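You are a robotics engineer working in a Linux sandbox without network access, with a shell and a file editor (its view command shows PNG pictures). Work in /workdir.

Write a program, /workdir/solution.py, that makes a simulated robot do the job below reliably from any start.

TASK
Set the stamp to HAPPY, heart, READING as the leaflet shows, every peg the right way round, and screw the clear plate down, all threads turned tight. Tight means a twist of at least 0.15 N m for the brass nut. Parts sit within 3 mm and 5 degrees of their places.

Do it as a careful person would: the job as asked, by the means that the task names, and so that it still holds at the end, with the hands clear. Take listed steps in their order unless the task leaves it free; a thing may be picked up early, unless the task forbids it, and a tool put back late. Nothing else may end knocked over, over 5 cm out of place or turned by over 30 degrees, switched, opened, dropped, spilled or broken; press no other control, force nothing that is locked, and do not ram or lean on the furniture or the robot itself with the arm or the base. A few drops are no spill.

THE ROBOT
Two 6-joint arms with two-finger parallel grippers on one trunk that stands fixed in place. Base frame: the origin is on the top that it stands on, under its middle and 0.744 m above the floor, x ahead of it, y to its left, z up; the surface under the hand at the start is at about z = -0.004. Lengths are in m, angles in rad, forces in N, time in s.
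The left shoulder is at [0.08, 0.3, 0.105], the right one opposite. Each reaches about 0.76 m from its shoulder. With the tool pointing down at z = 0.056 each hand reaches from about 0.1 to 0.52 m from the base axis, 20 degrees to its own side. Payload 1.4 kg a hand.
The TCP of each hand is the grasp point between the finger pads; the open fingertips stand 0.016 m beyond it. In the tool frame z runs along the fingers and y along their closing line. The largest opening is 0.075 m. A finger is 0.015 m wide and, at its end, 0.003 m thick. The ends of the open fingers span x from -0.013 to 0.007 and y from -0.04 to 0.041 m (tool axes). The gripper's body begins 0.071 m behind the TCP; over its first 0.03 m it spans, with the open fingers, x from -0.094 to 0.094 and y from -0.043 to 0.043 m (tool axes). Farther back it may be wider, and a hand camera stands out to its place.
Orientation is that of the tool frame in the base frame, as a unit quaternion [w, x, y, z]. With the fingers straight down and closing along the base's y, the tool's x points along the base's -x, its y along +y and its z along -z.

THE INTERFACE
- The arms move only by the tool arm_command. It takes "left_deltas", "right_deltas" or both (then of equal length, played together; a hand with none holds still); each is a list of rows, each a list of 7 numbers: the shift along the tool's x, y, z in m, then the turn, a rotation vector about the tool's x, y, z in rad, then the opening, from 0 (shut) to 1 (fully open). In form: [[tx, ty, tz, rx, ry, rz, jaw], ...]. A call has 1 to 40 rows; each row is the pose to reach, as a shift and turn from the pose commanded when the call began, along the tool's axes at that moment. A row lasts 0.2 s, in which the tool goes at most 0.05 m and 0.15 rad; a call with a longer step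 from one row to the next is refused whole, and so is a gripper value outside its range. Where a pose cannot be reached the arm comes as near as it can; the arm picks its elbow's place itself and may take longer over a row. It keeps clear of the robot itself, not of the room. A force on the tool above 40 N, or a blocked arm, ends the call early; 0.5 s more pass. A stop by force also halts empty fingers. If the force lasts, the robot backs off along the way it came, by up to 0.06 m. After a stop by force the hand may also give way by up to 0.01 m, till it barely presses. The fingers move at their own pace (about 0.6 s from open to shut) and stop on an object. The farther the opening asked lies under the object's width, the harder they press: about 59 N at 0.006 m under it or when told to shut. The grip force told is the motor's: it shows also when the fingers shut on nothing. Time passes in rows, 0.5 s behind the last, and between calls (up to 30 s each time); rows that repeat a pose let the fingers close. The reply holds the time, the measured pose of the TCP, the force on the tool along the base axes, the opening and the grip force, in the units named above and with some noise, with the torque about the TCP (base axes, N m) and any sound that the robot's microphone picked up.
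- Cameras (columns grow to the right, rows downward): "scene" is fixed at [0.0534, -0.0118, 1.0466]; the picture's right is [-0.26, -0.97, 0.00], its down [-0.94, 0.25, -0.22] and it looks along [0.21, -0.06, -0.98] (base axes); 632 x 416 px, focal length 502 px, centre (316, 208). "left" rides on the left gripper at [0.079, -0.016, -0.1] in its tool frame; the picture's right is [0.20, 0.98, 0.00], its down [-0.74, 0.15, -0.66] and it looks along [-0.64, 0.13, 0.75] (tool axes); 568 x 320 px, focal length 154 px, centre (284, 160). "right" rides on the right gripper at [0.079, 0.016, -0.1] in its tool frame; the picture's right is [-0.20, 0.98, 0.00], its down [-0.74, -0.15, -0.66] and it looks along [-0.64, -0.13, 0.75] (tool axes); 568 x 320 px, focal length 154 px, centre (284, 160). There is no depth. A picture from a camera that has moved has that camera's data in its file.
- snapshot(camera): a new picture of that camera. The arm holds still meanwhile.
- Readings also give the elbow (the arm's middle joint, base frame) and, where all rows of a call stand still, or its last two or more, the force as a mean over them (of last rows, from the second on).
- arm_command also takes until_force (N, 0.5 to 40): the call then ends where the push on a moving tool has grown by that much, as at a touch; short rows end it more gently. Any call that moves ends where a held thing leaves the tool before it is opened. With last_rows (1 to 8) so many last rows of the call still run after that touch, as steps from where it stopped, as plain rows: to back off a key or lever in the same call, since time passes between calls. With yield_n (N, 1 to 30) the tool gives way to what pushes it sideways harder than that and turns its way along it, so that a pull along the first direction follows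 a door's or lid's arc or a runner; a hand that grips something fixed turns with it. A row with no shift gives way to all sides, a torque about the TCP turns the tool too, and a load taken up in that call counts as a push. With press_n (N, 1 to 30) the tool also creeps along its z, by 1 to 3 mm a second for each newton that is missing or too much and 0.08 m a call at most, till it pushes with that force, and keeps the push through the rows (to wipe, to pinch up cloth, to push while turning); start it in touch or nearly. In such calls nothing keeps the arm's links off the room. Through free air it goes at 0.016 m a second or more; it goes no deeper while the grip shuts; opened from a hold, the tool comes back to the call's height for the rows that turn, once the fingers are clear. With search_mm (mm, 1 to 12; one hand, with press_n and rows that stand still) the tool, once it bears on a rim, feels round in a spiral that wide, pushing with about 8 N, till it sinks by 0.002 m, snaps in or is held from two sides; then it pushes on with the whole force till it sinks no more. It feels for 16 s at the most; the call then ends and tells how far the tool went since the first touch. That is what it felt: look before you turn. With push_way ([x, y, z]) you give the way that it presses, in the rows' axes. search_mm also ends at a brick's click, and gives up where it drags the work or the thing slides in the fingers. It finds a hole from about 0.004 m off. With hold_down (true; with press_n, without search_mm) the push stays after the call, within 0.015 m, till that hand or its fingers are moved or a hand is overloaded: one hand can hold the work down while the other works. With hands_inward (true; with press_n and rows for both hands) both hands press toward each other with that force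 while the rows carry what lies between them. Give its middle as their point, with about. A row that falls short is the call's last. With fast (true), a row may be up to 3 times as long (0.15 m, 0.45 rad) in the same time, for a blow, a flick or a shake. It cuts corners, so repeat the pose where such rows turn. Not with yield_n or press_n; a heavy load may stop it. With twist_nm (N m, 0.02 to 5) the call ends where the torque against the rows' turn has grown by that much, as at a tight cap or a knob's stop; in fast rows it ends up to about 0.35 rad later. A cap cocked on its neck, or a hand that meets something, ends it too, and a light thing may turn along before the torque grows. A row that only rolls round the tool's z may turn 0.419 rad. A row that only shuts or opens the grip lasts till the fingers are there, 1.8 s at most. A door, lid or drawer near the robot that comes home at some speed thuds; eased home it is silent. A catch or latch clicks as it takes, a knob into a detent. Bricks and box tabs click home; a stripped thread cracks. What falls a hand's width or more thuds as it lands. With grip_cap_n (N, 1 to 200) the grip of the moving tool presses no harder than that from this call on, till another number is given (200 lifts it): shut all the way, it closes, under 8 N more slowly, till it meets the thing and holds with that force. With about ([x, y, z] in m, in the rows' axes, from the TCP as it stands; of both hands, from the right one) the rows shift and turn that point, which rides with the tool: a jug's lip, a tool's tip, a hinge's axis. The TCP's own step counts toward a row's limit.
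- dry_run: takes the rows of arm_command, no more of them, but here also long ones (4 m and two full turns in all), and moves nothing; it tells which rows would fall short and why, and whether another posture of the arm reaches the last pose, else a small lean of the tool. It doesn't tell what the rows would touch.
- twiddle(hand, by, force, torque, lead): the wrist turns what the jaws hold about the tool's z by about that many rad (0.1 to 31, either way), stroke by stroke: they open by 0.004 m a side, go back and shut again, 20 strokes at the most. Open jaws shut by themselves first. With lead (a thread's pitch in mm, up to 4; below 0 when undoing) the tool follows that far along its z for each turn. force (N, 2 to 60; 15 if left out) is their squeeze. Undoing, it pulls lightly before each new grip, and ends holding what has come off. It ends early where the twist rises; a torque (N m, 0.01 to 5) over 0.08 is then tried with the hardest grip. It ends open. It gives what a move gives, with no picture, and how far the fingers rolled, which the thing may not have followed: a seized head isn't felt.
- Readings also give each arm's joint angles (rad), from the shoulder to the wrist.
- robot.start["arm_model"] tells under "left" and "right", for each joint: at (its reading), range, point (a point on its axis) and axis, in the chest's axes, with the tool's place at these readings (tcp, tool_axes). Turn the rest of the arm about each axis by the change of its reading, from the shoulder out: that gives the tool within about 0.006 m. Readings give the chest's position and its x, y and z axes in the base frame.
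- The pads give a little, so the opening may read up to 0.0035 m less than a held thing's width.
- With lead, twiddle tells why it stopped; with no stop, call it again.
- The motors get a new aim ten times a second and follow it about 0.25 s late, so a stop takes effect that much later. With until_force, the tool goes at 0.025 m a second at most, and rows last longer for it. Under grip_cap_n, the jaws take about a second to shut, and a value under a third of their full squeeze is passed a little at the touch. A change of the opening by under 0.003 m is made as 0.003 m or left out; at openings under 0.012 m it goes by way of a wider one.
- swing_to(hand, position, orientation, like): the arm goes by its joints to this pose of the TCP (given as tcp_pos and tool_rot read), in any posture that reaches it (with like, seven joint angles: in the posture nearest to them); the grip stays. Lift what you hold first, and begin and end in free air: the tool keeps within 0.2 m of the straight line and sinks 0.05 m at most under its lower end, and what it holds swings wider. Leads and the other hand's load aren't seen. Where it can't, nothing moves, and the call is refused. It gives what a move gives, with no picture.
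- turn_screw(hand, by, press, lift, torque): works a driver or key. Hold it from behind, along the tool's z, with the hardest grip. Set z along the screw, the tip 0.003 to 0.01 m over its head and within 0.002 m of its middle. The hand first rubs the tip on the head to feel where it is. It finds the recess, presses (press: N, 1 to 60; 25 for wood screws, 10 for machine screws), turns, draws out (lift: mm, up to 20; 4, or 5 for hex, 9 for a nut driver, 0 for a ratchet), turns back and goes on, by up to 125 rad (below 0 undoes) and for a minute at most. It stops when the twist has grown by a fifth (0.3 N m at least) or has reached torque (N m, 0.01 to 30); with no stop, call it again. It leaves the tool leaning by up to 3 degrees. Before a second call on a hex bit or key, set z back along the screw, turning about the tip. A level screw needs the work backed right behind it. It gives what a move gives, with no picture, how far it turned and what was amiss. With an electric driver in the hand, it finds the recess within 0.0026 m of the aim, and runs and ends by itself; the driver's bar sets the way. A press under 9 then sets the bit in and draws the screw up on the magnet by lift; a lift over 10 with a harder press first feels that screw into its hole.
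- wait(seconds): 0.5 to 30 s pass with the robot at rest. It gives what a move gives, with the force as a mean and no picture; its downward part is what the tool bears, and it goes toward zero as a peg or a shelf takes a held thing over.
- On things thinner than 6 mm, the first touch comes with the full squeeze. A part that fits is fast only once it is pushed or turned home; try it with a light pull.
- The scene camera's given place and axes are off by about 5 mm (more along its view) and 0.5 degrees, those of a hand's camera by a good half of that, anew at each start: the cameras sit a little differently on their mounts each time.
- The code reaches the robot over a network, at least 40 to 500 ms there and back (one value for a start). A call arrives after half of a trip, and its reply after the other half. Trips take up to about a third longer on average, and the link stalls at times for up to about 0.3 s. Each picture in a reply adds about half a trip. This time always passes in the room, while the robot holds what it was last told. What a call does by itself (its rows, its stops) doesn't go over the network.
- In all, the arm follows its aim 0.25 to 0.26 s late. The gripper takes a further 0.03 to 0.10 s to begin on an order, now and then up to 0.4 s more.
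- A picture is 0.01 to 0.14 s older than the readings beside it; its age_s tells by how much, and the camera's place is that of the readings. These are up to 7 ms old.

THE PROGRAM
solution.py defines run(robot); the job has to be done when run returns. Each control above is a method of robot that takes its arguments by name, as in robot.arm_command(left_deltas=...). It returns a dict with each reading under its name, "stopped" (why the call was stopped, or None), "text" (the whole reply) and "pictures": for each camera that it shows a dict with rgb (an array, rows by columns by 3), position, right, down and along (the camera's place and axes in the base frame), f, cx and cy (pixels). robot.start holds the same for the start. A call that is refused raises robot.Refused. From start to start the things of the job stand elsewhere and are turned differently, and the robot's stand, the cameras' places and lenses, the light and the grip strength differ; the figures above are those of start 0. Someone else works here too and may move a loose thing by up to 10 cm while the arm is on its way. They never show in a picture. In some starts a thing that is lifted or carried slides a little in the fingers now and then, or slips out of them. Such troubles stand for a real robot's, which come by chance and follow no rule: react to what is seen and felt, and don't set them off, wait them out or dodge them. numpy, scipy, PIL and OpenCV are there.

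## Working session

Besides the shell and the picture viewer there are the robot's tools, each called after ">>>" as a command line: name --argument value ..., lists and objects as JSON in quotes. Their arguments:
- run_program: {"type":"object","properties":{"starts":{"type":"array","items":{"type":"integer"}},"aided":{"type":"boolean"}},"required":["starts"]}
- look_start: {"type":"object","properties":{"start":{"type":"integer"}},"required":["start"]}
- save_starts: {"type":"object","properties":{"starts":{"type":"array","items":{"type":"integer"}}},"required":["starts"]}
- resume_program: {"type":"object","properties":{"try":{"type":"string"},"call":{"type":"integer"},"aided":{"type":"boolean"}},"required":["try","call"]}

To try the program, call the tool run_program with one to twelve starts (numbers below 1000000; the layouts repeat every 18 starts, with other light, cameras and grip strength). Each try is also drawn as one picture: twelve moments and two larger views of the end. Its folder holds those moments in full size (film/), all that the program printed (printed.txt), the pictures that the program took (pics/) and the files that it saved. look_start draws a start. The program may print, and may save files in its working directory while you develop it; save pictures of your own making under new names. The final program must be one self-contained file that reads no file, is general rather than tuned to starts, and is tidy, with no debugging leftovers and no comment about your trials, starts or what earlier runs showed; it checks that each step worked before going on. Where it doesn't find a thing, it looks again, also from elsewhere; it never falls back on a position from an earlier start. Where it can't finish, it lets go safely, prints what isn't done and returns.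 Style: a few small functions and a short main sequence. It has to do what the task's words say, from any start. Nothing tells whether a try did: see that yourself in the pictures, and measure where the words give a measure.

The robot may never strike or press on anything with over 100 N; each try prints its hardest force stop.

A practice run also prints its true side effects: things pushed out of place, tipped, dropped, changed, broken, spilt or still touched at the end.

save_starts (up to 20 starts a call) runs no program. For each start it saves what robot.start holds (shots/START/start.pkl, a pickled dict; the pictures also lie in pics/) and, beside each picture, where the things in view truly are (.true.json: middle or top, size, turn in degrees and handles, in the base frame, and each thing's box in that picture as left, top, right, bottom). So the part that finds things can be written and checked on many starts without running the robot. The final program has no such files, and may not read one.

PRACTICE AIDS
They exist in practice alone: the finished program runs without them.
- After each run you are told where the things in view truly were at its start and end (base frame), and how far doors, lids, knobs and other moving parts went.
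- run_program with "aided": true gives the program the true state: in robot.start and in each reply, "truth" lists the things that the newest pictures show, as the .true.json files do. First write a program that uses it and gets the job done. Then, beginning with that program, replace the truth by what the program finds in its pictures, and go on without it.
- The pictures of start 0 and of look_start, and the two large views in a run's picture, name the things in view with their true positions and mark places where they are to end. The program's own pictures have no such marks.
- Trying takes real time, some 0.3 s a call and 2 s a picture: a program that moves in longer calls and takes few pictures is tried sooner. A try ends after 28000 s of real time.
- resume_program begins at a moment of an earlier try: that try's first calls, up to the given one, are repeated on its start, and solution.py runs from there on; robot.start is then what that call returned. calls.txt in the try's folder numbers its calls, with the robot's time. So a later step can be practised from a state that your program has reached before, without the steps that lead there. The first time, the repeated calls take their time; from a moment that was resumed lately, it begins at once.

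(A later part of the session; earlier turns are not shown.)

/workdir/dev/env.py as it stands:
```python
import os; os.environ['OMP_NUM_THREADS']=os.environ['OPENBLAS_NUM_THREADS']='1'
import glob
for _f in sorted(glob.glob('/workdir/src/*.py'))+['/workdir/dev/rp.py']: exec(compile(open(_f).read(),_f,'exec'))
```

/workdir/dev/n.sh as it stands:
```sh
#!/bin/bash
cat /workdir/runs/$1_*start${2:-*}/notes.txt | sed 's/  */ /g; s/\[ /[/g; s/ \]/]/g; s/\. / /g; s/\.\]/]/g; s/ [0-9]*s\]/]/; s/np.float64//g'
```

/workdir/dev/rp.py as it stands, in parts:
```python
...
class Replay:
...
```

View /workdir/v/a.png

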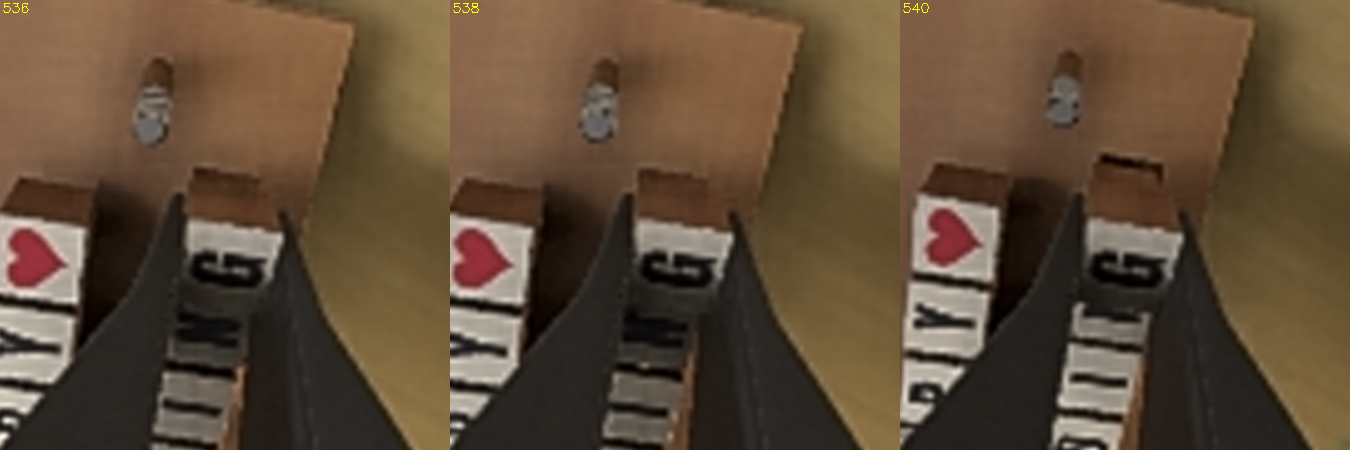

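```bash
cd /workdir/dev && for s in 99 102; do ./n.sh 035 $s | grep -E '(PECK|HOME) (nut)|plan nut|SETBACK' | cut -c1-120 | tail -26; done; ./n.sh 035 106 | tail -60 | cut -c1-220
```

```text
[590] SETBACK the G did not go in
[762] SETBACK the G did not go in
[932] SETBACK the G did not go in
[1098] SETBACK the G did not go in
[1264] SETBACK the G did not go in
[1412] plan nut right cost 0.16 0.32 tilt 0.0 True
[1430] PECK nut [2.3 -1.2] 7.8 [-0.7 -0.6 0.1] [0.5, 0.2, 3.3]
[1434] PECK nut [2.5 -1.6] 8.3 [-0.6 -1 0.1] [-1.5, -2.0, 2.4]
[1438] PECK nut [1.5 -1.2] 8.4 [-0.6 -0.6 -0.2] [-0.1, -1.0, 2.5]
[1442] PECK nut [2.4 -1.5] 7.6 [-0.8 -1.1 0.1] [-0.4, -0.3, 2.2]
[1446] PECK nut [2 -2.5] 8.0 [-0.9 -0.7 -0.3] [0.9, -0.1, 2.8]
[1450] PECK nut [3.3 -1.8] 7.3 [-0.8 -1.3 0.2] [-2.0, -2.6, 2.4]
[1454] PECK nut [2.5 -1.8] 8.1 [-0.9 -0.9 0] [0.5, 0.1, 1.8]
[1458] PECK nut [2.1 -2.1] 8.0 [-0.7 -0.6 -0.3] [1.5, 0.9, 3.1]
[1462] PECK nut [2.7 -1.5] 8.0 [-0.5 -1.4 -0.3] [-0.6, -0.8, 2.8]
[1466] PECK nut [1.9 -1] 0.8 [-0.1 -0.5 -0.3] [-0.4, -1.4, -2.8]
[1468] HOME nut [-0.6 0.1] -0.2 [0.2 -0.4 0.2] [0.3, -0.2, -2.2]
[1471] plan nut right cost 0.21 0.51 tilt 12.0 True
[1489] PECK nut [0.9 -1.2] 6.0 [-0.6 0.2 0] [-0.2, -1.5, -1.3]
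[1493] PECK nut [0.8 -1.4] 6.1 [-0.7 0.3 -0.2] [-2.5, -2.1, 2.0]
[1497] PECK nut [3.3 -2.8] 5.5 [-0.8 -0.4 -0.5] [0.9, 0.8, 1.7]
[1501] PECK nut [2.5 -2.6] 5.9 [-0.9 -0.1 -0.3] [0.6, -0.6, 2.8]
[1505] PECK nut [0.4 0.1] -0.4 [-0.4 0.6 -0.4] [-0.1, -0.3, -2.5]
[1507] HOME nut [-1.7 -0.6] -1.8 [-0.4 0.8 -0.8] [0.4, 0.6, -2.6]
[332] SETBACK the heart did not go in
[692] plan nut right cost 0.16 0.41 tilt 0.0 True
[710] PECK nut [2.6 0] 4.3 [0.1 -0.1 -0.2] [-0.1, 0.1, 0.4]
[714] PECK nut [2.3 1] 4.6 [0.2 -0.2 -0.4] [2.0, 2.8, 4.2]
[718] PECK nut [2 1.2] 4.4 [0.1 -0.4 -0.4] [-0.4, 0.7, 1.3]
[722] PECK nut [2.2 1.3] 3.8 [0.1 -0.5 0] [1.1, 2.6, 1.1]
[726] PECK nut [1.4 1.7] 5.1 [0.2 0 -0.3] [1.0, 1.1, 1.5]
[730] PECK nut [1.4 0.8] 3.9 [0 -0.3 -0.3] [0.4, 1.9, 1.1]
[734] PECK nut [0.8 0.2] 3.6 [0.1 -0.1 -0.4] [-1.2, -0.7, -0.1]
[738] PECK nut [2.4 0.9] 3.9 [-0 -0.2 -0] [-2.1, -3.2, -1.5]
[742] PECK nut [2.1 -0.2] 4.6 [0 -0.2 -0.3] [-0.1, -0.6, -0.3]
[746] PECK nut [1.3 1.4] 4.7 [0.2 0.1 -0.4] [-0.7, -2.0, -1.2]
[750] PECK nut [2.2 0.5] 3.5 [-0.1 -0.3 -0.3] [-1.5, -1.0, 0.3]
[754] PECK nut [1.1 2] 5.8 [0.5 -0 -0.2] [0.6, -0.1, 0.3]
[754] SETBACK the nut did not go in
[852] plan nut left cost 0.02 0.02 tilt 0.0 True
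[869] PECK nut [-0.4 -1] -0.2 [-0.7 0.3 -0.2] [-0.4, 0.6, -2.3]
[871] HOME nut [-0.3 -1] -1.6 [-0.8 0.1 -0.2] [-0.2, -0.2, -1.4]
[874] plan nut right cost 0.27 0.94 tilt -25.0 True
[893] PECK nut [1.4 -2.8] 8.2 [-0.8 -0.8 -0.2] [2.7, 3.3, 4.4]
[897] PECK nut [2 -1.4] 8.0 [-0.7 -0.7 -0.1] [-2.3, -2.4, 1.7]
[901] PECK nut [1.2 -3.7] 7.8 [-0.7 -0.9 0.1] [-0.8, -0.7, 1.2]
[905] PECK nut [-0.7 0.7] 1.1 [-0.8 0.3 0.1] [0.0, -0.4, -1.8]
[907] HOME nut [0.3 -0.7] -1.3 [0.2 0.1 -0.1] [-0.4, -2.1, -2.4]
[823] MARK plate
[823] plan nut right cost 0.19 0.48 tilt 12.0 True
[829] see nut [0.77, 0.73] [-0.2 -0.3] 0.0
[829] miss [-0.2 0.2 -0.3 3.6 -1.8 0.7] slop [-0 0.3 -0.3 4.8 -0.2 3.5]
[831] see nut [0.67, 0.63] [-0.1 0.3] 0.0
[831] miss [-0.1 0.3 0.2 -0.6 3.6 1] slop [-0.1 0.3 0.1 1.1 0.5 2.5]
[832] grip 0.022 0.022344998117546522 53.5
[837] see holder [0.66, 0.62] [0.1 0.1] 0.0
[837] miss [-0.8 -1 -2 -11.2 -0.2 2] slop [-1.8 1.6 0.1 -3.6 -4.9 1.6]
[837] held 0.49 [-0.7 -0.8 -0.1] [-1 1 -0] 0.022
[839] see holder [0.78, 0.74] [0.1 0.1] 0.1
[839] miss [-0.1 0.3 -0.6 1 -5 1.8] slop [-2 1.4 0.2 -1.5 -6.3 3.4]
[839] held 0.48 [0.2 -0.4 0] [-2 -1 -1] 0.022
[841] see holder [0.61, 0.65] [-1.1 1.7] 0.3
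[841] see holder [0.74, 0.7] [0.2 0.1] 0.1
[841] miss [0.5 2.7 9.7 16.6 -9.5 -0.5] slop [-1.1 1.4 2 -2.9 -11.3 3.1]
[841] held 0.52 [0.3 -0.4 -0] [-0 -1 -1] 0.022
[841] PECK nut [1.9 -0.1] 9.5 [0.4 -0.9 -0.4] [0.6, 0.2, 1.7]
[843] see holder [0.75, 0.71] [1.2 -1.1] 0.1
[843] see holder [0.76, 0.72] [0.1 0.1] 0.1
[843] miss [1.4 1.4 0.9 3.5 -1 1.8] slop [-1.2 2.2 0.3 -3.8 -4.6 7.2]
[843] held 0.5 [0.1 -0.4 0] [0 2 1] 0.022
[845] see holder [0.78, 0.74] [0.1 0.1] 0.2
[845] miss [-0.1 0 0.8 3.6 1 5.2] slop [-0.3 1 0.5 -0.7 -2.9 5.2]
[845] held 0.53 [0.4 -0.3 -0] [0 -1 1] 0.022
[845] PECK nut [0.4 0.3] 0.8 [0 -0 0.5] [-1.2, -1.5, 0.4]
[847] see holder [0.79, 0.75] [0.1 0.1] 0.1
[847] miss [0.1 0.5 -0.2 1.9 -0.5 3.6] slop [-0.2 1 1 -0.1 -5.2 2]
[847] held 0.53 [0.4 -0.3 0.1] [0 1 1] 0.022
[847] HOME nut [0.6 0.5] -0.4 [0.1 -0.1 0.3] [0.2, 0.2, 0.8]
[850] see nut [0.67, 0.63] [-0.2 -0.1] 0.0
[850] miss [0.8 -0.1 1.4 7.7 2.3 -2.7] slop [1 -0.5 1.3 5.6 -3.9 -3.3]
[850] plan nut right cost 3.24 3.54 tilt 12.0 True
[853] plan nut right cost 3.24 3.55 tilt 12.0 True
[856] plan nut right cost 3.25 3.55 tilt 12.0 True
[859] TEXT every row is in reach
[863] see nut [0.72, 0.68] [-0.1 0] 0.0
[863] miss [0.9 -0.4 -0.3 -2.4 -5.7 -0.2] slop [-0.6 0 0 1.8 -3.8 4.3]
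[864] SHORT clock: 2112.0
left_tcp_pos: [0.2226, 0.504, 0.1385]
left_tool_rot: [0.073, -0.428, 0.9, 0.037]
left_force: [0.4, 0.7, 1.5]
left_ft_torque: [-0.01, 0.0, -0.03]
left_grip_width: 0.0224
left_grasp_force: and out of reach, approached as far as the arm can: row 6 (row 6: the arm would meet the robot's body; short by 0.004 m and 0.017 rad)
right joints allow a turn about the tool's z of: [0.0, -0.524]
chest position: [0.0002, -0.0, 0.1051]
chest axes: [[1.0, 0.0, 0.0], [0.0, 1.0, 0.0], [0.0, 0.0, 1.0]]
[865] see nut [0.76, 0.72] [0.1 0.1] 0.0
[865] miss [-1 1.4 24.6 3.8 10.1 1.8] slop [-0.5 0.1 0.3 -0.7 -0.9 1.6]
[866] SETBACK the right arm refused a move: it found no way there; nothing moved
[868] SETBACK the right arm refused a move: it found no way there; nothing moved
[870] SETBACK the right arm refused a move: it found no way there; nothing moved
[872] SETBACK the right arm refused a move: it found no way there; nothing moved
[874] SETBACK the right arm refused a move: it found no way there; nothing moved
[876] SETBACK the right arm refused a move: it found no way there; nothing moved
[878] SETBACK the right arm refused a move: it found no way there; nothing moved
[880] SETBACK the right arm refused a move: it found no way there; nothing moved
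[882] SETBACK the right arm refused a move: it found no way there; nothing moved
[884] cpu 225 rss 393
```

```bash
cd /workdir/dev && cat m3.py; python3 m3.py 035_start106 849 872 | cut -c1-250; ls /workdir/runs/035_*start106/; sed -n '850,872p' /workdir/runs/035_*start106/calls.txt | cut -c1-260; cat x1.py | head -80
```

```text
from env import *
R=Replay(sys.argv[1]); a,b=int(sys.argv[2]),int(sys.argv[3])
for i in range(a,b):
    n,kw,r=R.log[i-1]
    if n!='arm_command': continue
    s='left' if 'left_deltas' in kw else 'right'; d=np.array(kw[s+'_deltas'])
    print(i,s[0],len(d),d[-1].round(3)[[2,5,6]],kw.get('twist_nm',''),'F',r[s+'_force'],'T',r[s+'_ft_torque'],'w',r[s+'_grip_width'],r[s+'_grasp_force'],'q6',r[s+'_joint angles'][-1],r['stopped'] or '')
849 r 18 [-0.033 -0.     0.44 ]  F [-2.0, -0.2, -0.9] T [-0.02, 0.0, 0.0] w 0.0332 0.1 q6 1.857 
852 r 30 [-0.134  0.311  0.44 ]  F [0.4, 1.3, -0.1] T [0.03, -0.01, -0.01] w 0.0332 0.0 q6 0.827 
855 r 7 [ 0.004 -0.261  0.44 ]  F [0.1, -0.1, 1.8] T [0.0, 0.01, -0.02] w 0.0332 0.1 q6 0.691 
858 r 7 [ 0.004 -0.267  0.44 ]  F [-0.6, -0.1, 0.3] T [-0.01, 0.04, -0.02] w 0.0332 0.2 q6 0.552 
861 r 18 [0.029 0.007 0.44 ]  F [0.7, 0.3, 0.4] T [-0.02, -0.01, 0.01] w 0.0332 0.1 q6 0.546 
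862 r 13 [0.   0.   0.44]  F [-0.5, 0.1, 0.4] T [0.05, -0.02, -0.01] w 0.0332 0.1 q6 0.548 
864 r 22 [0.046 0.001 0.44 ]  F [2.0, -1.2, 1.1] T [0.03, 0.04, -0.04] w 0.0332 0.2 q6 0.541 
calls.txt
film
film.png
log.pkl
notes.txt
pics
printed.txt
solution.py
850 2079.1 s snapshot
851 2086.4 s swing_to
852 2093.3 s arm_command
853 2093.6 s dry_run
854 2094.6 s swing_to
855 2096.8 s arm_command
856 2097.2 s dry_run
857 2098.2 s swing_to
858 2100.5 s arm_command
859 2100.8 s dry_run
860 2101.8 s swing_to
861 2106.2 s arm_command
862 2109.6 s arm_command
863 2109.8 s snapshot
864 2112.0 s arm_command
865 2112.3 s snapshot
SH=[HOLDER,*RACKS,LEAFLET,PEG,PLATE,NUT]
def shape_no(s): return SH.index(s) if s in SH else 0
def mark(table,name):
    KEEP.setdefault('marks',{})[name]=(len(TAP.log),_pickle.dumps(([{k:v for k,v in vars(a).items() if k not in('robot','reply','lookouts')} for a in table.arms],table.area,[dict(vars(t),shape=shape_no(t.shape)) for t in table.things]))); note('MARK',name)
def restore(robot,blob):
    KEEP['parent']=PARENT
    A,area,T=_pickle.loads(blob); arms=[]
    for d in A: a=Arm.__new__(Arm); vars(a).update(d,robot=robot,reply=robot.start); arms.append(a); a.call('wait',seconds=0.5)
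    table=Table(arms); table.area=area
    for d in T: t=Thing(SH[d.pop('shape')],d['T']); vars(t).update(d); table.things.append(t)
    table.size=table.holder.size; hands=[Hand(table,a) for a in arms]
    for h in hands: h.aim=None if norm(h.arm.order-h.arm.parked)<0.05 else h.arm.tool
    return table,hands
```

```bash
cd /workdir/runs && for d in 03[0-5]_*; do n=$(grep -c dry_run $d/calls.txt); [ $n -gt 0 ] && { echo "$d $n"; grep -E 'plan .* cost [1-9]|SHORT|TEXT' $d/notes.txt | cut -c1-110; }; done; cd ../dev; python3 - <<'E'
from env import *
R=Replay('035_start106')
for i in (853,856,864):
    n,kw,r=R.log[i-1]; print(i,n,r['text'][-700:]); print()
print(len(R.log))
E
```

```text
030_start54 47
[139 258s] TEXT every row is in reach
[160 341s] TEXT every row is in reach
[181 390s] TEXT every row is in reach
[203 443s] plan E left cost 1.29 1.93 tilt 45.0 True
[206 454s] TEXT every row is in reach
[225 504s] plan H left cost 2.09 2.09 tilt 0.0 True
[226 504s] plan H left cost 2.14 2.34 tilt 15.0 True
[227 504s] plan H left cost 2.15 2.34 tilt -15.0 True
[228 504s] plan H left cost 2.25 2.41 tilt 0.0 True
[229 504s] plan H left cost 2.31 2.66 tilt -15.0 True
[230 504s] plan H left cost 2.31 2.69 tilt 15.0 True
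[231 504s] plan H left cost 3.05 3.05 tilt 0.0 True
[232 504s] plan H left cost 3.17 3.17 tilt 0.0 True
[233 504s] plan H left cost 1.75 3.2 tilt 30.0 False
[234 504s] TEXT every row is in reach
[254 557s] TEXT every row is in reach
[275 606s] TEXT every row is in reach
[302 683s] TEXT every row is in reach
[323 737s] TEXT every row is in reach
[343 785s] TEXT every row is in reach
[364 837s] TEXT every row is in reach
[387 893s] TEXT every row is in reach
[412 962s] TEXT every row is in reach
[437 1025s] TEXT every row is in reach
[458 1078s] TEXT every row is in reach
[497 1179s] TEXT every row is in reach
[520 1236s] TEXT every row is in reach
[541 1292s] TEXT every row is in reach
[563 1353s] TEXT every row is in reach
[584 1409s] TEXT every row is in reach
[611 1480s] TEXT every row is in reach
[721 1683s] TEXT every row is in reach
[746 1778s] TEXT every row is in reach
[892 2080s] TEXT every row is in reach
[1172 2702s] TEXT stopped in row 4 (right hand): the torque grew by the amount asked; the commanded pose is no
[1291 2931s] TEXT stopped in row 7 (right hand): the torque grew by the amount asked; the commanded pose is no
[1304 2959s] TEXT stopped in row 7 (right hand): the torque grew by the amount asked; the commanded pose is no
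030_start56 34
[138 248s] TEXT every row is in reach
[162 347s] TEXT every row is in reach
[187 404s] TEXT every row is in reach
[212 467s] TEXT every row is in reach
[232 514s] TEXT every row is in reach
[253 563s] TEXT every row is in reach
[273 612s] TEXT every row is in reach
[294 662s] TEXT every row is in reach
[317 718s] TEXT every row is in reach
[338 772s] TEXT every row is in reach
[359 830s] TEXT every row is in reach
[388 905s] TEXT every row is in reach
[420 957s] TEXT every row is in reach
[442 1013s] TEXT every row is in reach
[466 1078s] TEXT every row is in reach
[488 1130s] TEXT every row is in reach
[510 1185s] TEXT every row is in reach
[549 1282s] TEXT every row is in reach
[570 1330s] TEXT every row is in reach
[593 1388s] TEXT every row is in reach
[615 1441s] TEXT every row is in reach
[648 1524s] TEXT every row is in reach
[807 1874s] TEXT every row is in reach
[1175 2630s] TEXT stopped in row 7 (right hand): the torque grew by the amount asked; the commanded pose is no
[1292 2877s] TEXT stopped in row 5 (right hand): the torque grew by the amount asked; the commanded pose is no
[1305 2906s] TEXT stopped in row 3 (right hand): the torque grew by the amount asked; the commanded pose is no
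030_start57 29
[137 281s] TEXT every row is in reach
[157 364s] plan I left cost 2.52 5.35 tilt 75.0 False
[158 364s] TEXT every row is in reach
[183 433s] TEXT every row is in reach
[203 480s] TEXT every row is in reach
[227 544s] TEXT every row is in reach
[250 608s] TEXT every row is in reach
[275 673s] TEXT every row is in reach
[296 728s] TEXT every row is in reach
[317 781s] TEXT every row is in reach
[346 835s] TEXT every row is in reach
[370 902s] TEXT every row is in reach
[391 956s] TEXT every row is in reach
[412 1012s] TEXT every row is in reach
[440 1089s] TEXT every row is in reach
[462 1142s] TEXT every row is in reach
[486 1205s] TEXT every row is in reach
[598 1418s] TEXT every row is in reach
[622 1508s] TEXT every row is in reach
[645 1574s] TEXT every row is in reach
[777 1888s] TEXT every row is in reach
[986 2373s] TEXT stopped in row 7 (right hand): the torque grew by the amount asked; the commanded pose is now
[1056 2530s] TEXT stopped in row 5 (right hand): the torque grew by the amount asked; the commanded pose is no
[1069 2560s] TEXT stopped in row 7 (right hand): the torque grew by the amount asked; the commanded pose is no
030_start58 17
[139 244s] TEXT every row is in reach
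[161 327s] TEXT every row is in reach
[185 386s] TEXT every row is in reach
[206 436s] TEXT every row is in reach
[227 489s] TEXT every row is in reach
[251 548s] plan heart right cost 2.6 4.64 tilt 38.0 False
[252 548s] TEXT every row is in reach
[272 596s] TEXT every row is in reach
[293 644s] TEXT every row is in reach
[316 710s] TEXT every row is in reach
[337 759s] TEXT every row is in reach
[360 811s] TEXT every row is in reach
[381 859s] TEXT every row is in reach
[405 920s] TEXT every row is in reach
[428 977s] TEXT every row is in reach
[450 1029s] TEXT every row is in reach
[474 1091s] TEXT every row is in reach
[620 1406s] TEXT every row is in reach
[822 1831s] TEXT stopped in row 3 (right hand): the torque grew by the amount asked; the commanded pose is now
[956 2080s] TEXT stopped in row 3 (right hand): the torque grew by the amount asked; the commanded pose is now
[1008 2184s] TEXT stopped in row 4 (right hand): the torque grew by the amount asked; the commanded pose is no
030_start61 42
[142 252s] TEXT every row is in reach
[164 329s] TEXT every row is in reach
[188 392s] TEXT every row is in reach
[207 444s] plan H left cost 2.6 5.19 tilt 90.0 False
[210 452s] TEXT every row is in reach
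[230 499s] TEXT every row is in reach
[252 554s] TEXT every row is in reach
[274 607s] TEXT every row is in reach
[370 766s] TEXT every row is in reach
[466 954s] TEXT every row is in reach
[488 1035s] TEXT every row is in reach
[518 1105s] TEXT every row is in reach
[545 1168s] TEXT every row is in reach
[568 1230s] TEXT every row is in reach
[589 1280s] TEXT every row is in reach
[610 1331s] TEXT every row is in reach
[631 1382s] TEXT every row is in reach
[658 1444s] TEXT every row is in reach
[688 1511s] TEXT every row is in reach
[712 1570s] TEXT every row is in reach
[739 1640s] TEXT every row is in reach
[764 1705s] TEXT every row is in reach
[797 1786s] TEXT every row is in reach
[822 1854s] TEXT every row is in reach
[856 1940s] TEXT every row is in reach
[972 2144s] TEXT every row is in reach
[995 2233s] TEXT every row is in reach
[1104 2427s] TEXT every row is in reach
[1129 2520s] TEXT every row is in reach
[1264 2815s] TEXT every row is in reach
[1527 3382s] TEXT stopped in row 3 (right hand): the torque grew by the amount asked; the commanded pose is no
[1666 3641s] TEXT stopped in row 2 (right hand): the torque grew by the amount asked; the commanded pose is no
030_start63 13
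[137 241s] TEXT every row is in reach
[232 417s] TEXT every row is in reach
[327 603s] TEXT every row is in reach
[434 815s] TEXT every row is in reach
[459 907s] plan G left cost 1.0 1.69 tilt 45.0 True
[460 907s] TEXT every row is in reach
[553 1059s] TEXT every row is in reach
[576 1144s] TEXT every row is in reach
[669 1299s] TEXT every row is in reach
[693 1387s] TEXT every row is in reach
[792 1551s] TEXT every row is in reach
[811 1626s] plan G left cost 1.73 2.41 tilt 45.0 True
[814 1635s] TEXT every row is in reach
[907 1787s] TEXT every row is in reach
[927 1862s] plan G left cost 1.58 2.21 tilt 45.0 True
[930 1871s] TEXT every row is in reach
030_start67 29
[136 228s] TEXT every row is in reach
[159 307s] TEXT every row is in reach
[181 359s] TEXT every row is in reach
[201 406s] TEXT every row is in reach
[222 455s] TEXT every row is in reach
[245 511s] TEXT every row is in reach
[266 561s] TEXT every row is in reach
[287 608s] TEXT every row is in reach
[308 656s] TEXT every row is in reach
[337 704s] TEXT every row is in reach
[361 762s] TEXT every row is in reach
[382 810s] TEXT every row is in reach
[403 858s] TEXT every row is in reach
[442 953s] TEXT every row is in reach
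[473 1028s] TEXT every row is in reach
[502 1096s] TEXT every row is in reach
[526 1154s] TEXT every row is in reach
[549 1211s] TEXT every row is in reach
[714 1574s] TEXT every row is in reach
[1105 2316s] TEXT stopped in row 6 (right hand): the torque grew by the amount asked; the commanded pose is no
030_start68 37
[139 250s] TEXT every row is in reach
[165 341s] TEXT every row is in reach
[185 387s] TEXT every row is in reach
[209 431s] TEXT every row is in reach
[229 473s] TEXT every row is in reach
[335 650s] TEXT every row is in reach
[356 731s] TEXT the right forearm leant on something, up to 4 N
[363 749s] TEXT every row is in reach
[384 800s] TEXT every row is in reach
[407 861s] TEXT every row is in reach
[428 912s] TEXT every row is in reach
[473 1022s] TEXT every row is in reach
[498 1077s] plan Y left cost 1.09 1.55 tilt 0.0 True
[500 1077s] TEXT every row is in reach
[522 1129s] TEXT every row is in reach
[545 1188s] TEXT every row is in reach
[567 1246s] TEXT every row is in reach
[592 1309s] TEXT every row is in reach
[619 1378s] TEXT every row is in reach
[640 1432s] TEXT every row is in reach
[661 1487s] TEXT every row is in reach
[685 1546s] TEXT every row is in reach
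[705 1598s] TEXT every row is in reach
[730 1661s] TEXT every row is in reach
[754 1724s] TEXT every row is in reach
[775 1777s] TEXT every row is in reach
[798 1836s] TEXT every row is in reach
[935 2150s] TEXT every row is in reach
[1014 2329s] TEXT stopped in row 3 (left hand): the torque grew by the amount asked; the commanded pose is now
[1027 2355s] TEXT stopped in row 5 (left hand): the torque grew by the amount asked; the commanded pose is now
[1091 2465s] TEXT stopped in row 3 (left hand): the torque grew by the amount asked; the commanded pose is now
030_start69 39
[136 240s] TEXT every row is in reach
[165 322s] TEXT every row is in reach
[187 380s] TEXT every row is in reach
[297 578s] TEXT every row is in reach
[318 658s] TEXT every row is in reach
[339 710s] TEXT every row is in reach
[360 764s] TEXT every row is in reach
[381 816s] TEXT every row is in reach
[401 863s] TEXT every row is in reach
[425 924s] TEXT every row is in reach
[446 976s] TEXT every row is in reach
[467 1029s] TEXT every row is in reach
[488 1081s] TEXT every row is in reach
[511 1138s] TEXT every row is in reach
[534 1200s] TEXT every row is in reach
[544 1223s] TEXT stopped in row 10 (left hand): the held thing left the tool; the commanded pose is now the me
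[633 1354s] TEXT every row is in reach
[653 1430s] TEXT every row is in reach
[673 1472s] TEXT every row is in reach
[695 1520s] plan G left cost 1.03 1.72 tilt 45.0 True
[698 1520s] TEXT every row is in reach
[720 1571s] TEXT every row is in reach
[826 1750s] plan G left cost 1.34 2.04 tilt 45.0 True
[827 1750s] TEXT every row is in reach
[918 1919s] TEXT every row is in reach
[937 1993s] plan G left cost 1.5 2.19 tilt 45.0 True
[938 1993s] TEXT every row is in reach
[961 2048s] TEXT every row is in reach
[982 2100s] TEXT every row is in reach
[1009 2169s] TEXT every row is in reach
[1017 2186s] TEXT stopped in row 7 (right hand): the held thing left the tool; the commanded pose is now the m
[1106 2321s] TEXT every row is in reach
[1240 2644s] TEXT every row is in reach
[1459 3106s] TEXT stopped in row 2 (left hand): the torque grew by the amount asked; the commanded pose is now
030_start71 39
[178 343s] TEXT every row is in reach
[199 425s] TEXT every row is in reach
[222 484s] TEXT every row is in reach
[246 541s] TEXT every row is in reach
[269 601s] TEXT every row is in reach
[292 661s] TEXT every row is in reach
[318 729s] TEXT every row is in reach
[346 773s] TEXT every row is in reach
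[377 828s] TEXT every row is in reach
[403 886s] TEXT every row is in reach
[426 949s] TEXT every row is in reach
[448 1002s] TEXT every row is in reach
[473 1063s] TEXT every row is in reach
[498 1122s] TEXT every row is in reach
[527 1189s] TEXT every row is in reach
[548 1239s] TEXT every row is in reach
[571 1298s] TEXT every row is in reach
[600 1373s] TEXT every row is in reach
[622 1427s] TEXT every row is in reach
[645 1489s] TEXT every row is in reach
[668 1548s] TEXT every row is in reach
031_start77 1
[136 239s] plan H left cost 1.51 1.8 tilt 15.0 True
[139 276s] TEXT every row is in reach
[492 1164s] TEXT stopped in row 9 (right hand): the held thing left the tool; the commanded pose is now the me
031_start79 1
[137 234s] plan E left cost 2.76 5.65 tilt 90.0 False
[140 270s] TEXT every row is in reach
[1347 2993s] TEXT stopped in row 7 (right hand): the torque grew by the amount asked; the commanded pose is no
031_start81 3
[289 656s] plan heart right cost 1.87 3.9 tilt 38.0 False
[292 662s] plan heart right cost 2.14 3.97 tilt 15.0 False
[295 667s] plan heart right cost 2.06 4.25 tilt 38.0 False
[298 672s] TEXT every row is in reach
032_start77 1
033_start77 1
[87 1413s] plan nut right cost 1.07 5.85 tilt 44.0 False
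034_start77 1
[858 3132s] TEXT stopped in row 7 (right hand): the torque grew by the amount asked; the commanded pose is now
[872 3167s] TEXT stopped in row 3 (left hand): the torque grew by the amount asked; the commanded pose is now 
035_start101 1
[250 478s] plan N right cost 2.17 2.81 tilt 45.0 True
[253 516s] TEXT every row is in reach
[1445 3203s] TEXT stopped in row 6 (left hand): the torque grew by the amount asked; the commanded pose is now
035_start106 3
[850 2079s] plan nut right cost 3.24 3.54 tilt 12.0 True
[853 2093s] plan nut right cost 3.24 3.55 tilt 12.0 True
[856 2097s] plan nut right cost 3.25 3.55 tilt 12.0 True
[859 2100s] TEXT every row is in reach
[864 2112s] SHORT clock: 2112.0
035_start90 2
[174 431s] plan E left cost 1.28 1.92 tilt 45.0 True
[179 448s] TEXT every row is in reach
[198 498s] plan H left cost 2.09 2.09 tilt 0.0 True
[201 506s] TEXT every row is in reach
035_start94 1
[439 1117s] plan heart right cost 2.61 4.62 tilt 38.0 False
[442 1127s] TEXT every row is in reach
[1197 3074s] TEXT stopped in row 3 (right hand): the torque grew by the amount asked; the commanded pose is no
[1210 3104s] TEXT stopped in row 3 (right hand): the torque grew by the amount asked; the commanded pose is no
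035_start97 2
[137 286s] plan E right cost 3.78 4.6 tilt 45.0 True
[139 324s] SHORT clock: 324.3
[140 324s] plan E left cost 2.31 5.12 tilt 90.0 False
[145 340s] TEXT every row is in reach
[1760 4313s] TEXT stopped in row 3 (right hand): the torque grew by the amount asked; the commanded pose is no
035_start99 3
[292 662s] plan heart right cost 2.15 4.0 tilt 15.0 False
[295 669s] plan heart right cost 2.3 4.31 tilt 15.0 False
[298 672s] plan heart right cost 2.05 4.32 tilt 38.0 False
[301 677s] TEXT every row is in reach
[2096 4652s] TEXT stopped in row 3 (left hand): the torque grew by the amount asked; the commanded pose is now
853 dry_run right hand would fall short: row 16, 17, 18, 19, 20, 21, 22, 23, 24, 25, 26, 27, 28, 29, 30, 31, 32, 33, 34, 35, 36 (row 16: the arm would meet the robot's body; short by 0.006 m and 0.0 rad; no clear posture reaches the last pose from here; it does with the tool turned by [0.017, 0.262, 0.052] rad about the base axes)

856 dry_run right hand would fall short: row 17, 18, 19, 20, 21, 22, 23, 27, 28, 29, 30, 31, 32, 33, 34, 35, 36 (row 17: the arm would meet the robot's body; short by 0.005 m and 0.052 rad; no clear posture reaches the last pose from here; it does with the tool turned by [-0.052, 0.262, 0.052] rad about the base axes)

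864 arm_command .895, -0.028, 0.0, 1.784, 1.222, 1.573, -0.007]
left_elbow: [0.068, 0.3102, 0.369]
right_tcp_pos: [0.1511, -0.3156, 0.0541]
right_tool_rot: [-0.092, 0.535, 0.838, 0.047]
right_force: [2.0, -1.2, 1.1]
right_ft_torque: [0.03, 0.04, -0.04]
right_grip_width: 0.0332
right_grasp_force: 0.2
right_joint angles: [-0.586, -0.375, 0.0, 2.468, 1.236, 1.482, 0.541]
right_elbow: [-0.004, -0.2578, 0.351]
right hand out of reach, approached as far as the arm can: row 6 (row 6: the arm would meet the robot's body; short by 0.004 m and 0.017 rad)
right joints allow a turn about the tool's z of: [0.0, -0.524]
chest position: [0.0002, -0.0, 0.1051]
chest axes: [[1.0, 0.0, 0.0], [0.0, 1.0, 0.0], [0.0, 0.0, 1.0]]

884
```

```bash
cd /workdir && ls runs/035_*start106/film | head -20; cat src/40_table.py
```

```text
00_0s.png
01_49s.png
02_107s.png
03_161s.png
04_279s.png
05_461s.png
06_723s.png
07_945s.png
08_1166s.png
09_1369s.png
10_1717s.png
11_2118s.png
# ---------------------------------------------------------------- mapping the table

FLAT = [0.02, 0.02, 0.0007, 0.002, 0.002, 0.1]
COUNTS = {PEG: 18, PLATE: 1, NUT: 2}
# A shape, its least score, how far off a hint may be, and its ways to rest: levels, tilt, turns. The usual ways come first.
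SOUGHT = [
    (PEG, 0.6, [0.001, 0.001, 0.002, 0.02, 0.02, 0.1], [((43, 49, 60, 64), (0, 0), 0.25)]),
    (PLATE, 0.56, [0.003, 0.003, 0.004, 0.15, 0.1, 0.04], [((31, 37, 43, 48, 74), (0, 0), 0.5), ((39,), (0.33, 0), 1)]),
    (NUT, 0.37, [0.002, 0.002, 0.003, 0.2, 0.2, 1e-4],
     [((13, 19, 28, 35, 66), (0, 0), 0.01), ((15, 21, 33), (0, NUT_LEAN), 1), ((0, 6, 17, 22, 52), (0, np.pi), 0.01)]),
    (PEG, 0.58, [0.002, 0.002, 0.002, 0.1, 0.1, 0.08], [((9, 15, 26, 31), (0, np.pi / 2), 1)]),
    (NUT, 0.38, [0.001, 0.002, 0.002, 0.15, 0.02, 1e-4], [((12, 18), (0, k * np.pi / 2), 0.5) for k in (1, -1)]),
    (PLATE, 0.7, [0.003, 0.003, 0.004, 0.2, 0.1, 0.04], [(range(36, 99, 7), tilt, 1) for tilt in ((0, 0), (0.4, 0), (0, 0.2))]),
    (PEG, 0.64, [0.003, 0.003, 0.003, 0.15, 0.15, 0.25], [(range(8, 65, 7), (0, k * np.pi / 8), 1) for k in range(7)]),
]


def grid(xs, ys, z):
    return np.array(list(product(xs, ys, [z])))


def levelled(T, level):
    return pose([*T[:2, 3], level], [0, 0, heading(T)])


def film(arm, targets, count):
    views = []
    for q in arm.views_of(targets, count):
        arm.follow([q])
        views.append(arm.look())
    arm.follow([arm.parked])
    return views


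def work_area(left, right):
    """Points all over the mats of the two racks, and round them."""
    x, y, _ = left.middle - right.middle
    half = np.hypot(x, y) / 2 + 0.2
    return apply(pose((left.middle + right.middle) / 2, [0, 0, np.arctan2(-x, y)]),
                 grid(np.linspace(-0.19, 0.19, 8), np.linspace(-half, half, 17), 0.015))


def calibrate_on_labels(views):
    fits = [fit for view in views for fit in view.labels]
    single = [fit for fit in fits if fit.name not in ("A", "P")]
    for some, spread, tolerances in (single, 0.06, (300, 100, 30)), (fits, 0.02, (30,)), (fits, 0.008, ()):
        pegs, sights = pegs_from(some, spread)
        for peg in pegs:
            peg.expect(peg.T, [0.1, 0.1, 0.004, 0.02, 0.02, 1], growth=0.1)
        adjust(sights, tolerances + (10, 5, 3, 2), (Thing, View, Arm))
    if len(pegs) < 5:
        raise Trouble("too few labels were seen")
    return pegs, sights


def find_fixtures(edges, size, floor):
    """The holder and the two racks, on a table at this level."""
    holder = edges.find(HOLDER, size, shifted("z", floor + HOLDER_TOP * size), 1, 1)
    racks = edges.find(RACKS[0], size, pose([0, 0, floor + RACK_TOP * size], [0, 0, -np.pi]), 2, 0.5)
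    if len(holder + racks) < 3:
        raise Trouble("the holder or a rack was not found")
    racks.sort(key=lambda found: -found[1][1, 3])
    fixtures = [Thing(shape, T, size) for shape, (_, T) in zip([HOLDER, *RACKS], holder + racks)]
    for thing, level in zip(fixtures, (HOLDER_TOP, RACK_TOP, RACK_TOP)):
        thing.expect(levelled(thing.T, level * size), FLAT, growth=0.03)
    return fixtures


def calibrate(views, area):
    """Corrects both arms' errors so that the table is the level 0; gives the holder and the racks."""
    pegs, sights = calibrate_on_labels(views)
    size = np.median([peg.size for peg in pegs])
    fixtures = find_fixtures(EdgeMap(views, area.min(0), area.max(0)), size, LABEL_LEVEL - 0.0485 * size)
    for peg in pegs:
        peg.expect(peg.T, [0.1, 0.1, 0.1, 0.02, 0.02, 1], growth=0.1)
    for reach in 3, 2, 1.5:
        outlines = [edge_sight(view, thing, pegs, reach) for thing in fixtures for view in best_views(thing, views, 24)]
        adjust(sights + outlines, (3, 2), (Thing, View, Arm))
    if min(agreement(thing, best_views(thing, views), pegs)[0] for thing in fixtures) < 0.45:
        raise Trouble("the pictures don't agree on the holder and the racks")
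    return fixtures


class Table:
    """What stands where on the table, as last seen."""

    def __init__(self, arms):
        self.arms, self.things, self.setbacks = arms, [], 0

    def trunk(self, berth):
        """The arms' feet and columns and the camera's pole, widened by so many millimetres."""
        blocks = [(*arm.base[:2, 3] / MM, *block) for arm in self.arms for block in ((7, 76, 224), (500, 76, 76))]
        blocks = np.array(blocks + [(0, 0, 900, 56, 56), (20, 0, 20, 96, 96)]) + np.multiply(berth, [0, 0, 1, 2, 2])
        return Thing(Shape("trunk", [[]], np.c_[blocks, blocks[:, 2]]), np.eye(4))

    def all(self, shape):
        return [thing for thing in self.things if thing.shape is shape]

    def loose(self, shape):
        return [thing for thing in self.all(shape) if not thing.seated]

    @property
    def holder(self):
        return self.things[0]

    def relief(self, without=None, berth=26):
        return Relief([self.trunk(berth)] + [thing for thing in self.things if thing is not without])

    def seats(self, x, y, top, ways):
        """The poses of a part whose top is at this point of the holder, in mm, in so many equal ways."""
        return self.holder.T @ pose(np.array([x, y, top]) * MM * self.size) @ turned("z", np.arange(ways) * 2 * np.pi / ways)

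    def move(self, thing, T):
        """Notes a thing's new pose; what sits in the holder goes with it."""
        for part in self.things:
            if part.seated and thing is self.holder:
                part.T = T @ inv(thing.T) @ part.T
        thing.T = T

    def survey(self):
        """Films the table with both hands and maps it; the first film also calibrates the arms."""
        views = self.film(self.area, 20) if self.things else self.first_films()
        if doubts := self.map(views):
            self.map(views + self.film(np.array(doubts), 9), thorough=True)

    def first_films(self):
        """Films the whole table, then the pegs, then the racks' mats."""
        self.area = grid(np.linspace(0.1, 0.55, 9), np.linspace(-0.65, 0.65, 25), 0.025)
        for arm in self.arms:
            arm.errors = USUAL_ERRORS.copy()
        views = self.film(self.area, 10 + self.setbacks)
        pegs, _ = calibrate_on_labels(views)
        views += self.film(np.array([peg.middle for peg in pegs]), 8 + self.setbacks)
        self.area = work_area(*calibrate(views, self.area)[1:])
        views += self.film(self.area, 13)
        self.things = calibrate(views, self.area)
        return views

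    def film(self, targets, count):
        return [view for arm in self.arms for view in film(arm, targets, count)]

    def map(self, views, thorough=False):
        edges = EdgeMap(views, self.area.min(0) - 0.08, self.area.max(0) + [0.2, 0.08, 0])
        known, seated = self.loose(PEG), [thing for thing in self.things if thing.seated]
        self.things, self.size = self.things[:3] + seated, self.holder.size
        for thing in self.things[:3]:
            self.find_again(thing, edges, views, known + seated)
        foot = turned("z", -np.pi / 5) @ turned("y", np.radians(-64))
        self.things += [Thing(LEAFLET, T) for _, T in edges.find(LEAFLET, 1, foot, 1, 0.2)]
        doubts = self.find_parts(edges, views, 0.02 * (2 * thorough + min(self.setbacks, 3)))
        for peg in self.loose(PEG):
            peg.scores = glyph_scores(peg, best_views(peg, views, 8), self.things) * peg.upright + self.hunch(peg, known)
        self.name_pegs()
        return doubts

    def lacks(self, shape):
        return len(self.all(shape)) < COUNTS[shape]

    def find_parts(self, edges, views, leeway):
        """Maps the loose parts; gives the spots where those that are still missing might be."""
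        seen = []
        for shape, least, give, rests in filter(lambda sought: self.lacks(sought[0]), SOUGHT):
            edges.explain(self.things)
            least -= leeway * (shape is not PEG)
            hints = [hint for levels, tilt, turns in rests for level in levels
                     for hint in edges.find(shape, self.size, pose([0, 0, level * MM * self.size], [*tilt, 0]), 25, turns)]
            for score, thing in self.examine(shape, hints, least, give, views):
                seen.append(thing)
                thing.score = score #DEV
                if score > least and self.lacks(shape) and not thing.cuts(self.things):
                    self.things.append(thing)
            for thing in sorted(seen, key=lambda t: -t.score): #DEV
                if thing.shape is shape and not thing.cuts(self.things): note('rejected', shape.name, round(thing.score, 2), thing.T[:3, 3], 'least taken', round(min([t.score for t in self.loose(shape)] or [9]), 2)); break #DEV
        return [thing.middle for thing in seen if self.lacks(thing.shape) and not thing.cuts(self.things)]

    def find_again(self, thing, edges, views, pegs):
        """Follows the holder or a rack, which may have been shifted a little."""
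        rest = pose([0, 0, thing.T[2, 3]], [0, 0, heading(thing.T) - np.pi / 3])
        poses = [thing.T] + [T for _, T in edges.find(thing.shape, thing.size, rest, 6, 1 / 3) if gap(T, thing.T)[0] < 0.2]
        trials = [Thing(thing.shape, T, thing.size) for T in poses]
        for trial in trials:
            trial.expect(trial.T, FLAT)
        self.move(thing, max(trials, key=lambda trial: refine(trial, best_views(trial, views), pegs)).T)

    def examine(self, shape, hints, least, give, views):
        """Fits a shape at the likeliest hints; gives the fits with their scores, best first."""
        fits = []
        for hint, T in sorted(hints, key=lambda hint: -hint[0]):
            thing = Thing(shape, T, self.size)
            sure = [other for score, other in fits if score > 0.7]
            tries = sum(norm(other.middle - thing.middle) < 0.025 for _, other in fits if other not in sure)
            if hint > 0.25 * least and len(fits) < len(sure) + 10 and tries < 3 and not thing.cuts(self.things + sure):
                thing.expect(T, give, T)
                near = best_views(thing, views, 10)
                search(thing, partial(agreement, thing, near, self.things + sure), 2 if give[3] < 0.05 else 10)
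                score = hint / 2 + refine(thing, near, self.things + sure)
                fits.append((score * (brassiness(thing, near) if shape is NUT else 1), thing))
        return sorted(fits, key=lambda fit: -fit[0])

    def hunch(self, peg, known):
        """A small lead for the letters of the nearer rack, and for the name that a peg had at this place."""
        left, right = (norm(rack.middle - peg.middle) for rack in self.things[1:3])
        before = [other.name for other in known if norm(other.middle - peg.middle) < 8 * MM]
        return np.array([[0.12 * ((name < "L") == (left < right)) + 0.3 * (name in before)] for name in NAMES])

    def name_pegs(self):
        """Shares the set's letters out among the pegs, and turns each peg's frame the way its letter reads."""
        pegs = self.all(PEG)
        kinds = [NAMES.index(name) for name in [*NAMES, "A", "P"]]
        worth = np.reshape([peg.scores.max(1)[kinds] for peg in pegs], (-1, len(kinds)))
        for i, j in zip(*linear_sum_assignment(worth, maximize=True)):
            peg = pegs[i]
            peg.name = NAMES[kinds[j]]
            quarters = peg.scores[kinds[j], :2 if peg.name in SAME_UPSIDE_DOWN else 4].argmax()
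            peg.T, peg.scores = peg.T @ turned("z", quarters * np.pi / 2), np.roll(peg.scores, -quarters, 1)
```

View /workdir/runs/035_start106/film/11_2118s.png

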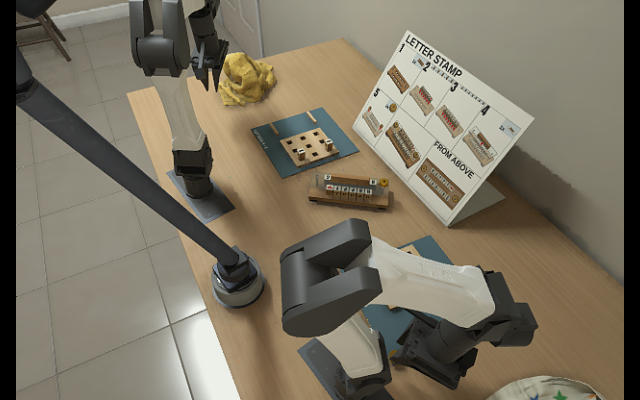

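```bash
cd /workdir/dev && cat rp.py | head -70; cat env.py; ls /workdir/shots | head -50 | tr '\n' ' '; ls -d /workdir/runs/*start{16,34,52,70,88,106} 2>/dev/null
```

```text
# offline replay helpers: exec after the solution source
import pickle,glob,json,sys,time,os,types
np.set_printoptions(precision=4, suppress=True, linewidth=200)
class End(BaseException): pass
class Replay:
    class Refused(Exception): pass
    def __init__(s,run):
        s.dir=glob.glob(f'/workdir/runs/{run}')[0]
        s.start,s.log,s.keep=pickle.load(open(s.dir+'/log.pkl','rb')); s.i=0; s.stop=10**9
        files=sorted(glob.glob(s.dir+'/pics/*.png'),key=lambda f:int(os.path.basename(f).split('_')[0]))
        s.files={}; k=len(files)-sum(n=='snapshot' for n,_,_ in s.log)
        if 'parent' in s.keep: s.start=Replay(s.keep['parent']).start
        for i,(n,kw,r) in enumerate(s.log):
            if n=='snapshot': s.files[i]=files[k]; k+=1
    def __getattr__(s,name):
        def call(**kw):
            if s.i>=min(len(s.log),s.stop): raise End
            n,k,r=s.log[s.i]; assert n==name,(s.i,n,name)
            s.i+=1
            if isinstance(r,str): raise s.Refused(r)
            if n=='snapshot': r=dict(r,pictures={c:dict(p,rgb=np.ascontiguousarray(cv2.imread(s.files[s.i-1])[...,::-1])) for c,p in r['pictures'].items()})
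            return r
        return call
def all_views(run,count=10**9):
    """arms and views of a run, without running the program's logic"""
    R=Replay(run); arms={s:Arm(R,s) for s in ('left','right')}; V=[]
    while R.i<len(R.log) and len(V)<count:
        n,kw,r=R.log[R.i]
        side=kw.get('hand') or kw.get('camera') or ('left' if 'left_deltas' in kw else 'right' if 'right_deltas' in kw else None)
        if side not in arms or n=='dry_run' or isinstance(r,str): R.i+=1
        elif n=='snapshot': V.append(arms[side].look()); V[-1].call=R.i
        else: arms[side].call(n)
    return R,list(arms.values()),V
def truth(layout):
    T = {}
    for s in (layout % 18, layout % 18 + 18):
        for f in glob.glob(f'/workdir/shots/{s}/pics/*.true.json'):
            for t in json.load(open(f))['things']:
                if not any(n == t['name'] and np.linalg.norm(np.array(c) - t['centre']) < 0.004 for n, c in T): T[(t['name'], tuple(t['centre']))] = t
    return list(T.values())
def tile(ims, cols):
    ims = list(ims)
    while len(ims) % cols: ims.append(ims[0] * 0)
    return np.vstack([np.hstack(ims[i:i + cols]) for i in range(0, len(ims), cols)])
def save(name, im):
    im = np.clip(im, 0, 255).astype(np.uint8)
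    cv2.imwrite(f'/workdir/v/{name}.png', im[..., ::-1] if im.ndim == 3 else im)
def crop(v,at=None,half=(60,45),s=4,things=(),text='',pts=()):
    c=np.round(v.project(at)) if at is not None and len(at)==3 else np.array(at if at is not None else (284,110))
    o=c-half; M=np.array([[s,0,-s*o[0]],[0,s,-s*o[1]]],float)
    im=cv2.warpAffine(v.rgb,M,(int(2*half[0]*s),int(2*half[1]*s)),flags=cv2.INTER_CUBIC)
    for t in things:
        P=t.place(t.shape.edges[:,:3]); P=P[v.sees(P,things)]
        for u in (v.project(P)-o)*s: cv2.circle(im,tuple(np.int32(np.clip(u,-99,9999).round())),1,(0,255,255),-1)
    for p in pts: cv2.circle(im,tuple(np.int32(np.clip((v.project(p)-o)*s,-99,9999).round())),2,(255,0,255),-1)
    cv2.putText(im,text or str(getattr(v,'call','')),(2,12),0,0.45,(255,255,0),1)
    return im
SURVEYS=sorted((os.path.basename(d) for d in glob.glob('/workdir/runs/00[679]_*')+glob.glob('/workdir/runs/010_*')),key=lambda r:int(r.split('start')[1])%18)
def surveyed(run):
    R,arms,V=all_views(run,54); f=f'/workdir/cache/{run}.pkl'
    if not os.path.exists(f):
        fx,pegs=calibrate(V,grid([.1,.55],[-.65,.65],0)); area=work_area(*fx[1:])
        pickle.dump((area,[a.errors for a in arms],[v.slop for v in V],[[(t.T,t.size,t.name) for t in g] for g in (fx,pegs)],
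                     [[{k:x for k,x in vars(l).items() if k!='view'} for l in v.labels] for v in V]),open(f,'wb'))
    area,E,S,(fx,pg),L=pickle.load(open(f,'rb'))
    for a,e in zip(arms,E): a.errors=e
    for v,s,l in zip(V,S,L): v.slop=s; v.place(); v.__dict__['labels']=[SimpleNamespace(view=v,**d) for d in l]
    return arms,V,area,[Thing(s,T,k) for s,(T,k,n) in zip((HOLDER,*RACKS),fx[:1]+sorted([(T@turned("z",np.pi*(T[1,0]>0)),k,n) for T,k,n in fx[1:]],key=lambda f:-f[0][1,3]))],[Thing(PEG,T,fx[0][1],n) for T,k,n in pg]
def standing(run):
    arms,V,area,fx,lp=surveyed(run); k=fx[0].size; f=f'/workdir/cache/{run}_pegs.pkl'
import os; os.environ['OMP_NUM_THREADS']=os.environ['OPENBLAS_NUM_THREADS']='1'
import glob
for _f in sorted(glob.glob('/workdir/src/*.py'))+['/workdir/dev/rp.py']: exec(compile(open(_f).read(),_f,'exec'))
0 1 10 11 12 13 14 15 16 17 18 19 2 20 21 22 23 24 25 26 27 28 29 3 30 31 32 33 34 35 4 5 6 7 8 9 /workdir/runs/009_start34
/workdir/runs/029_start52
/workdir/runs/035_start106
```

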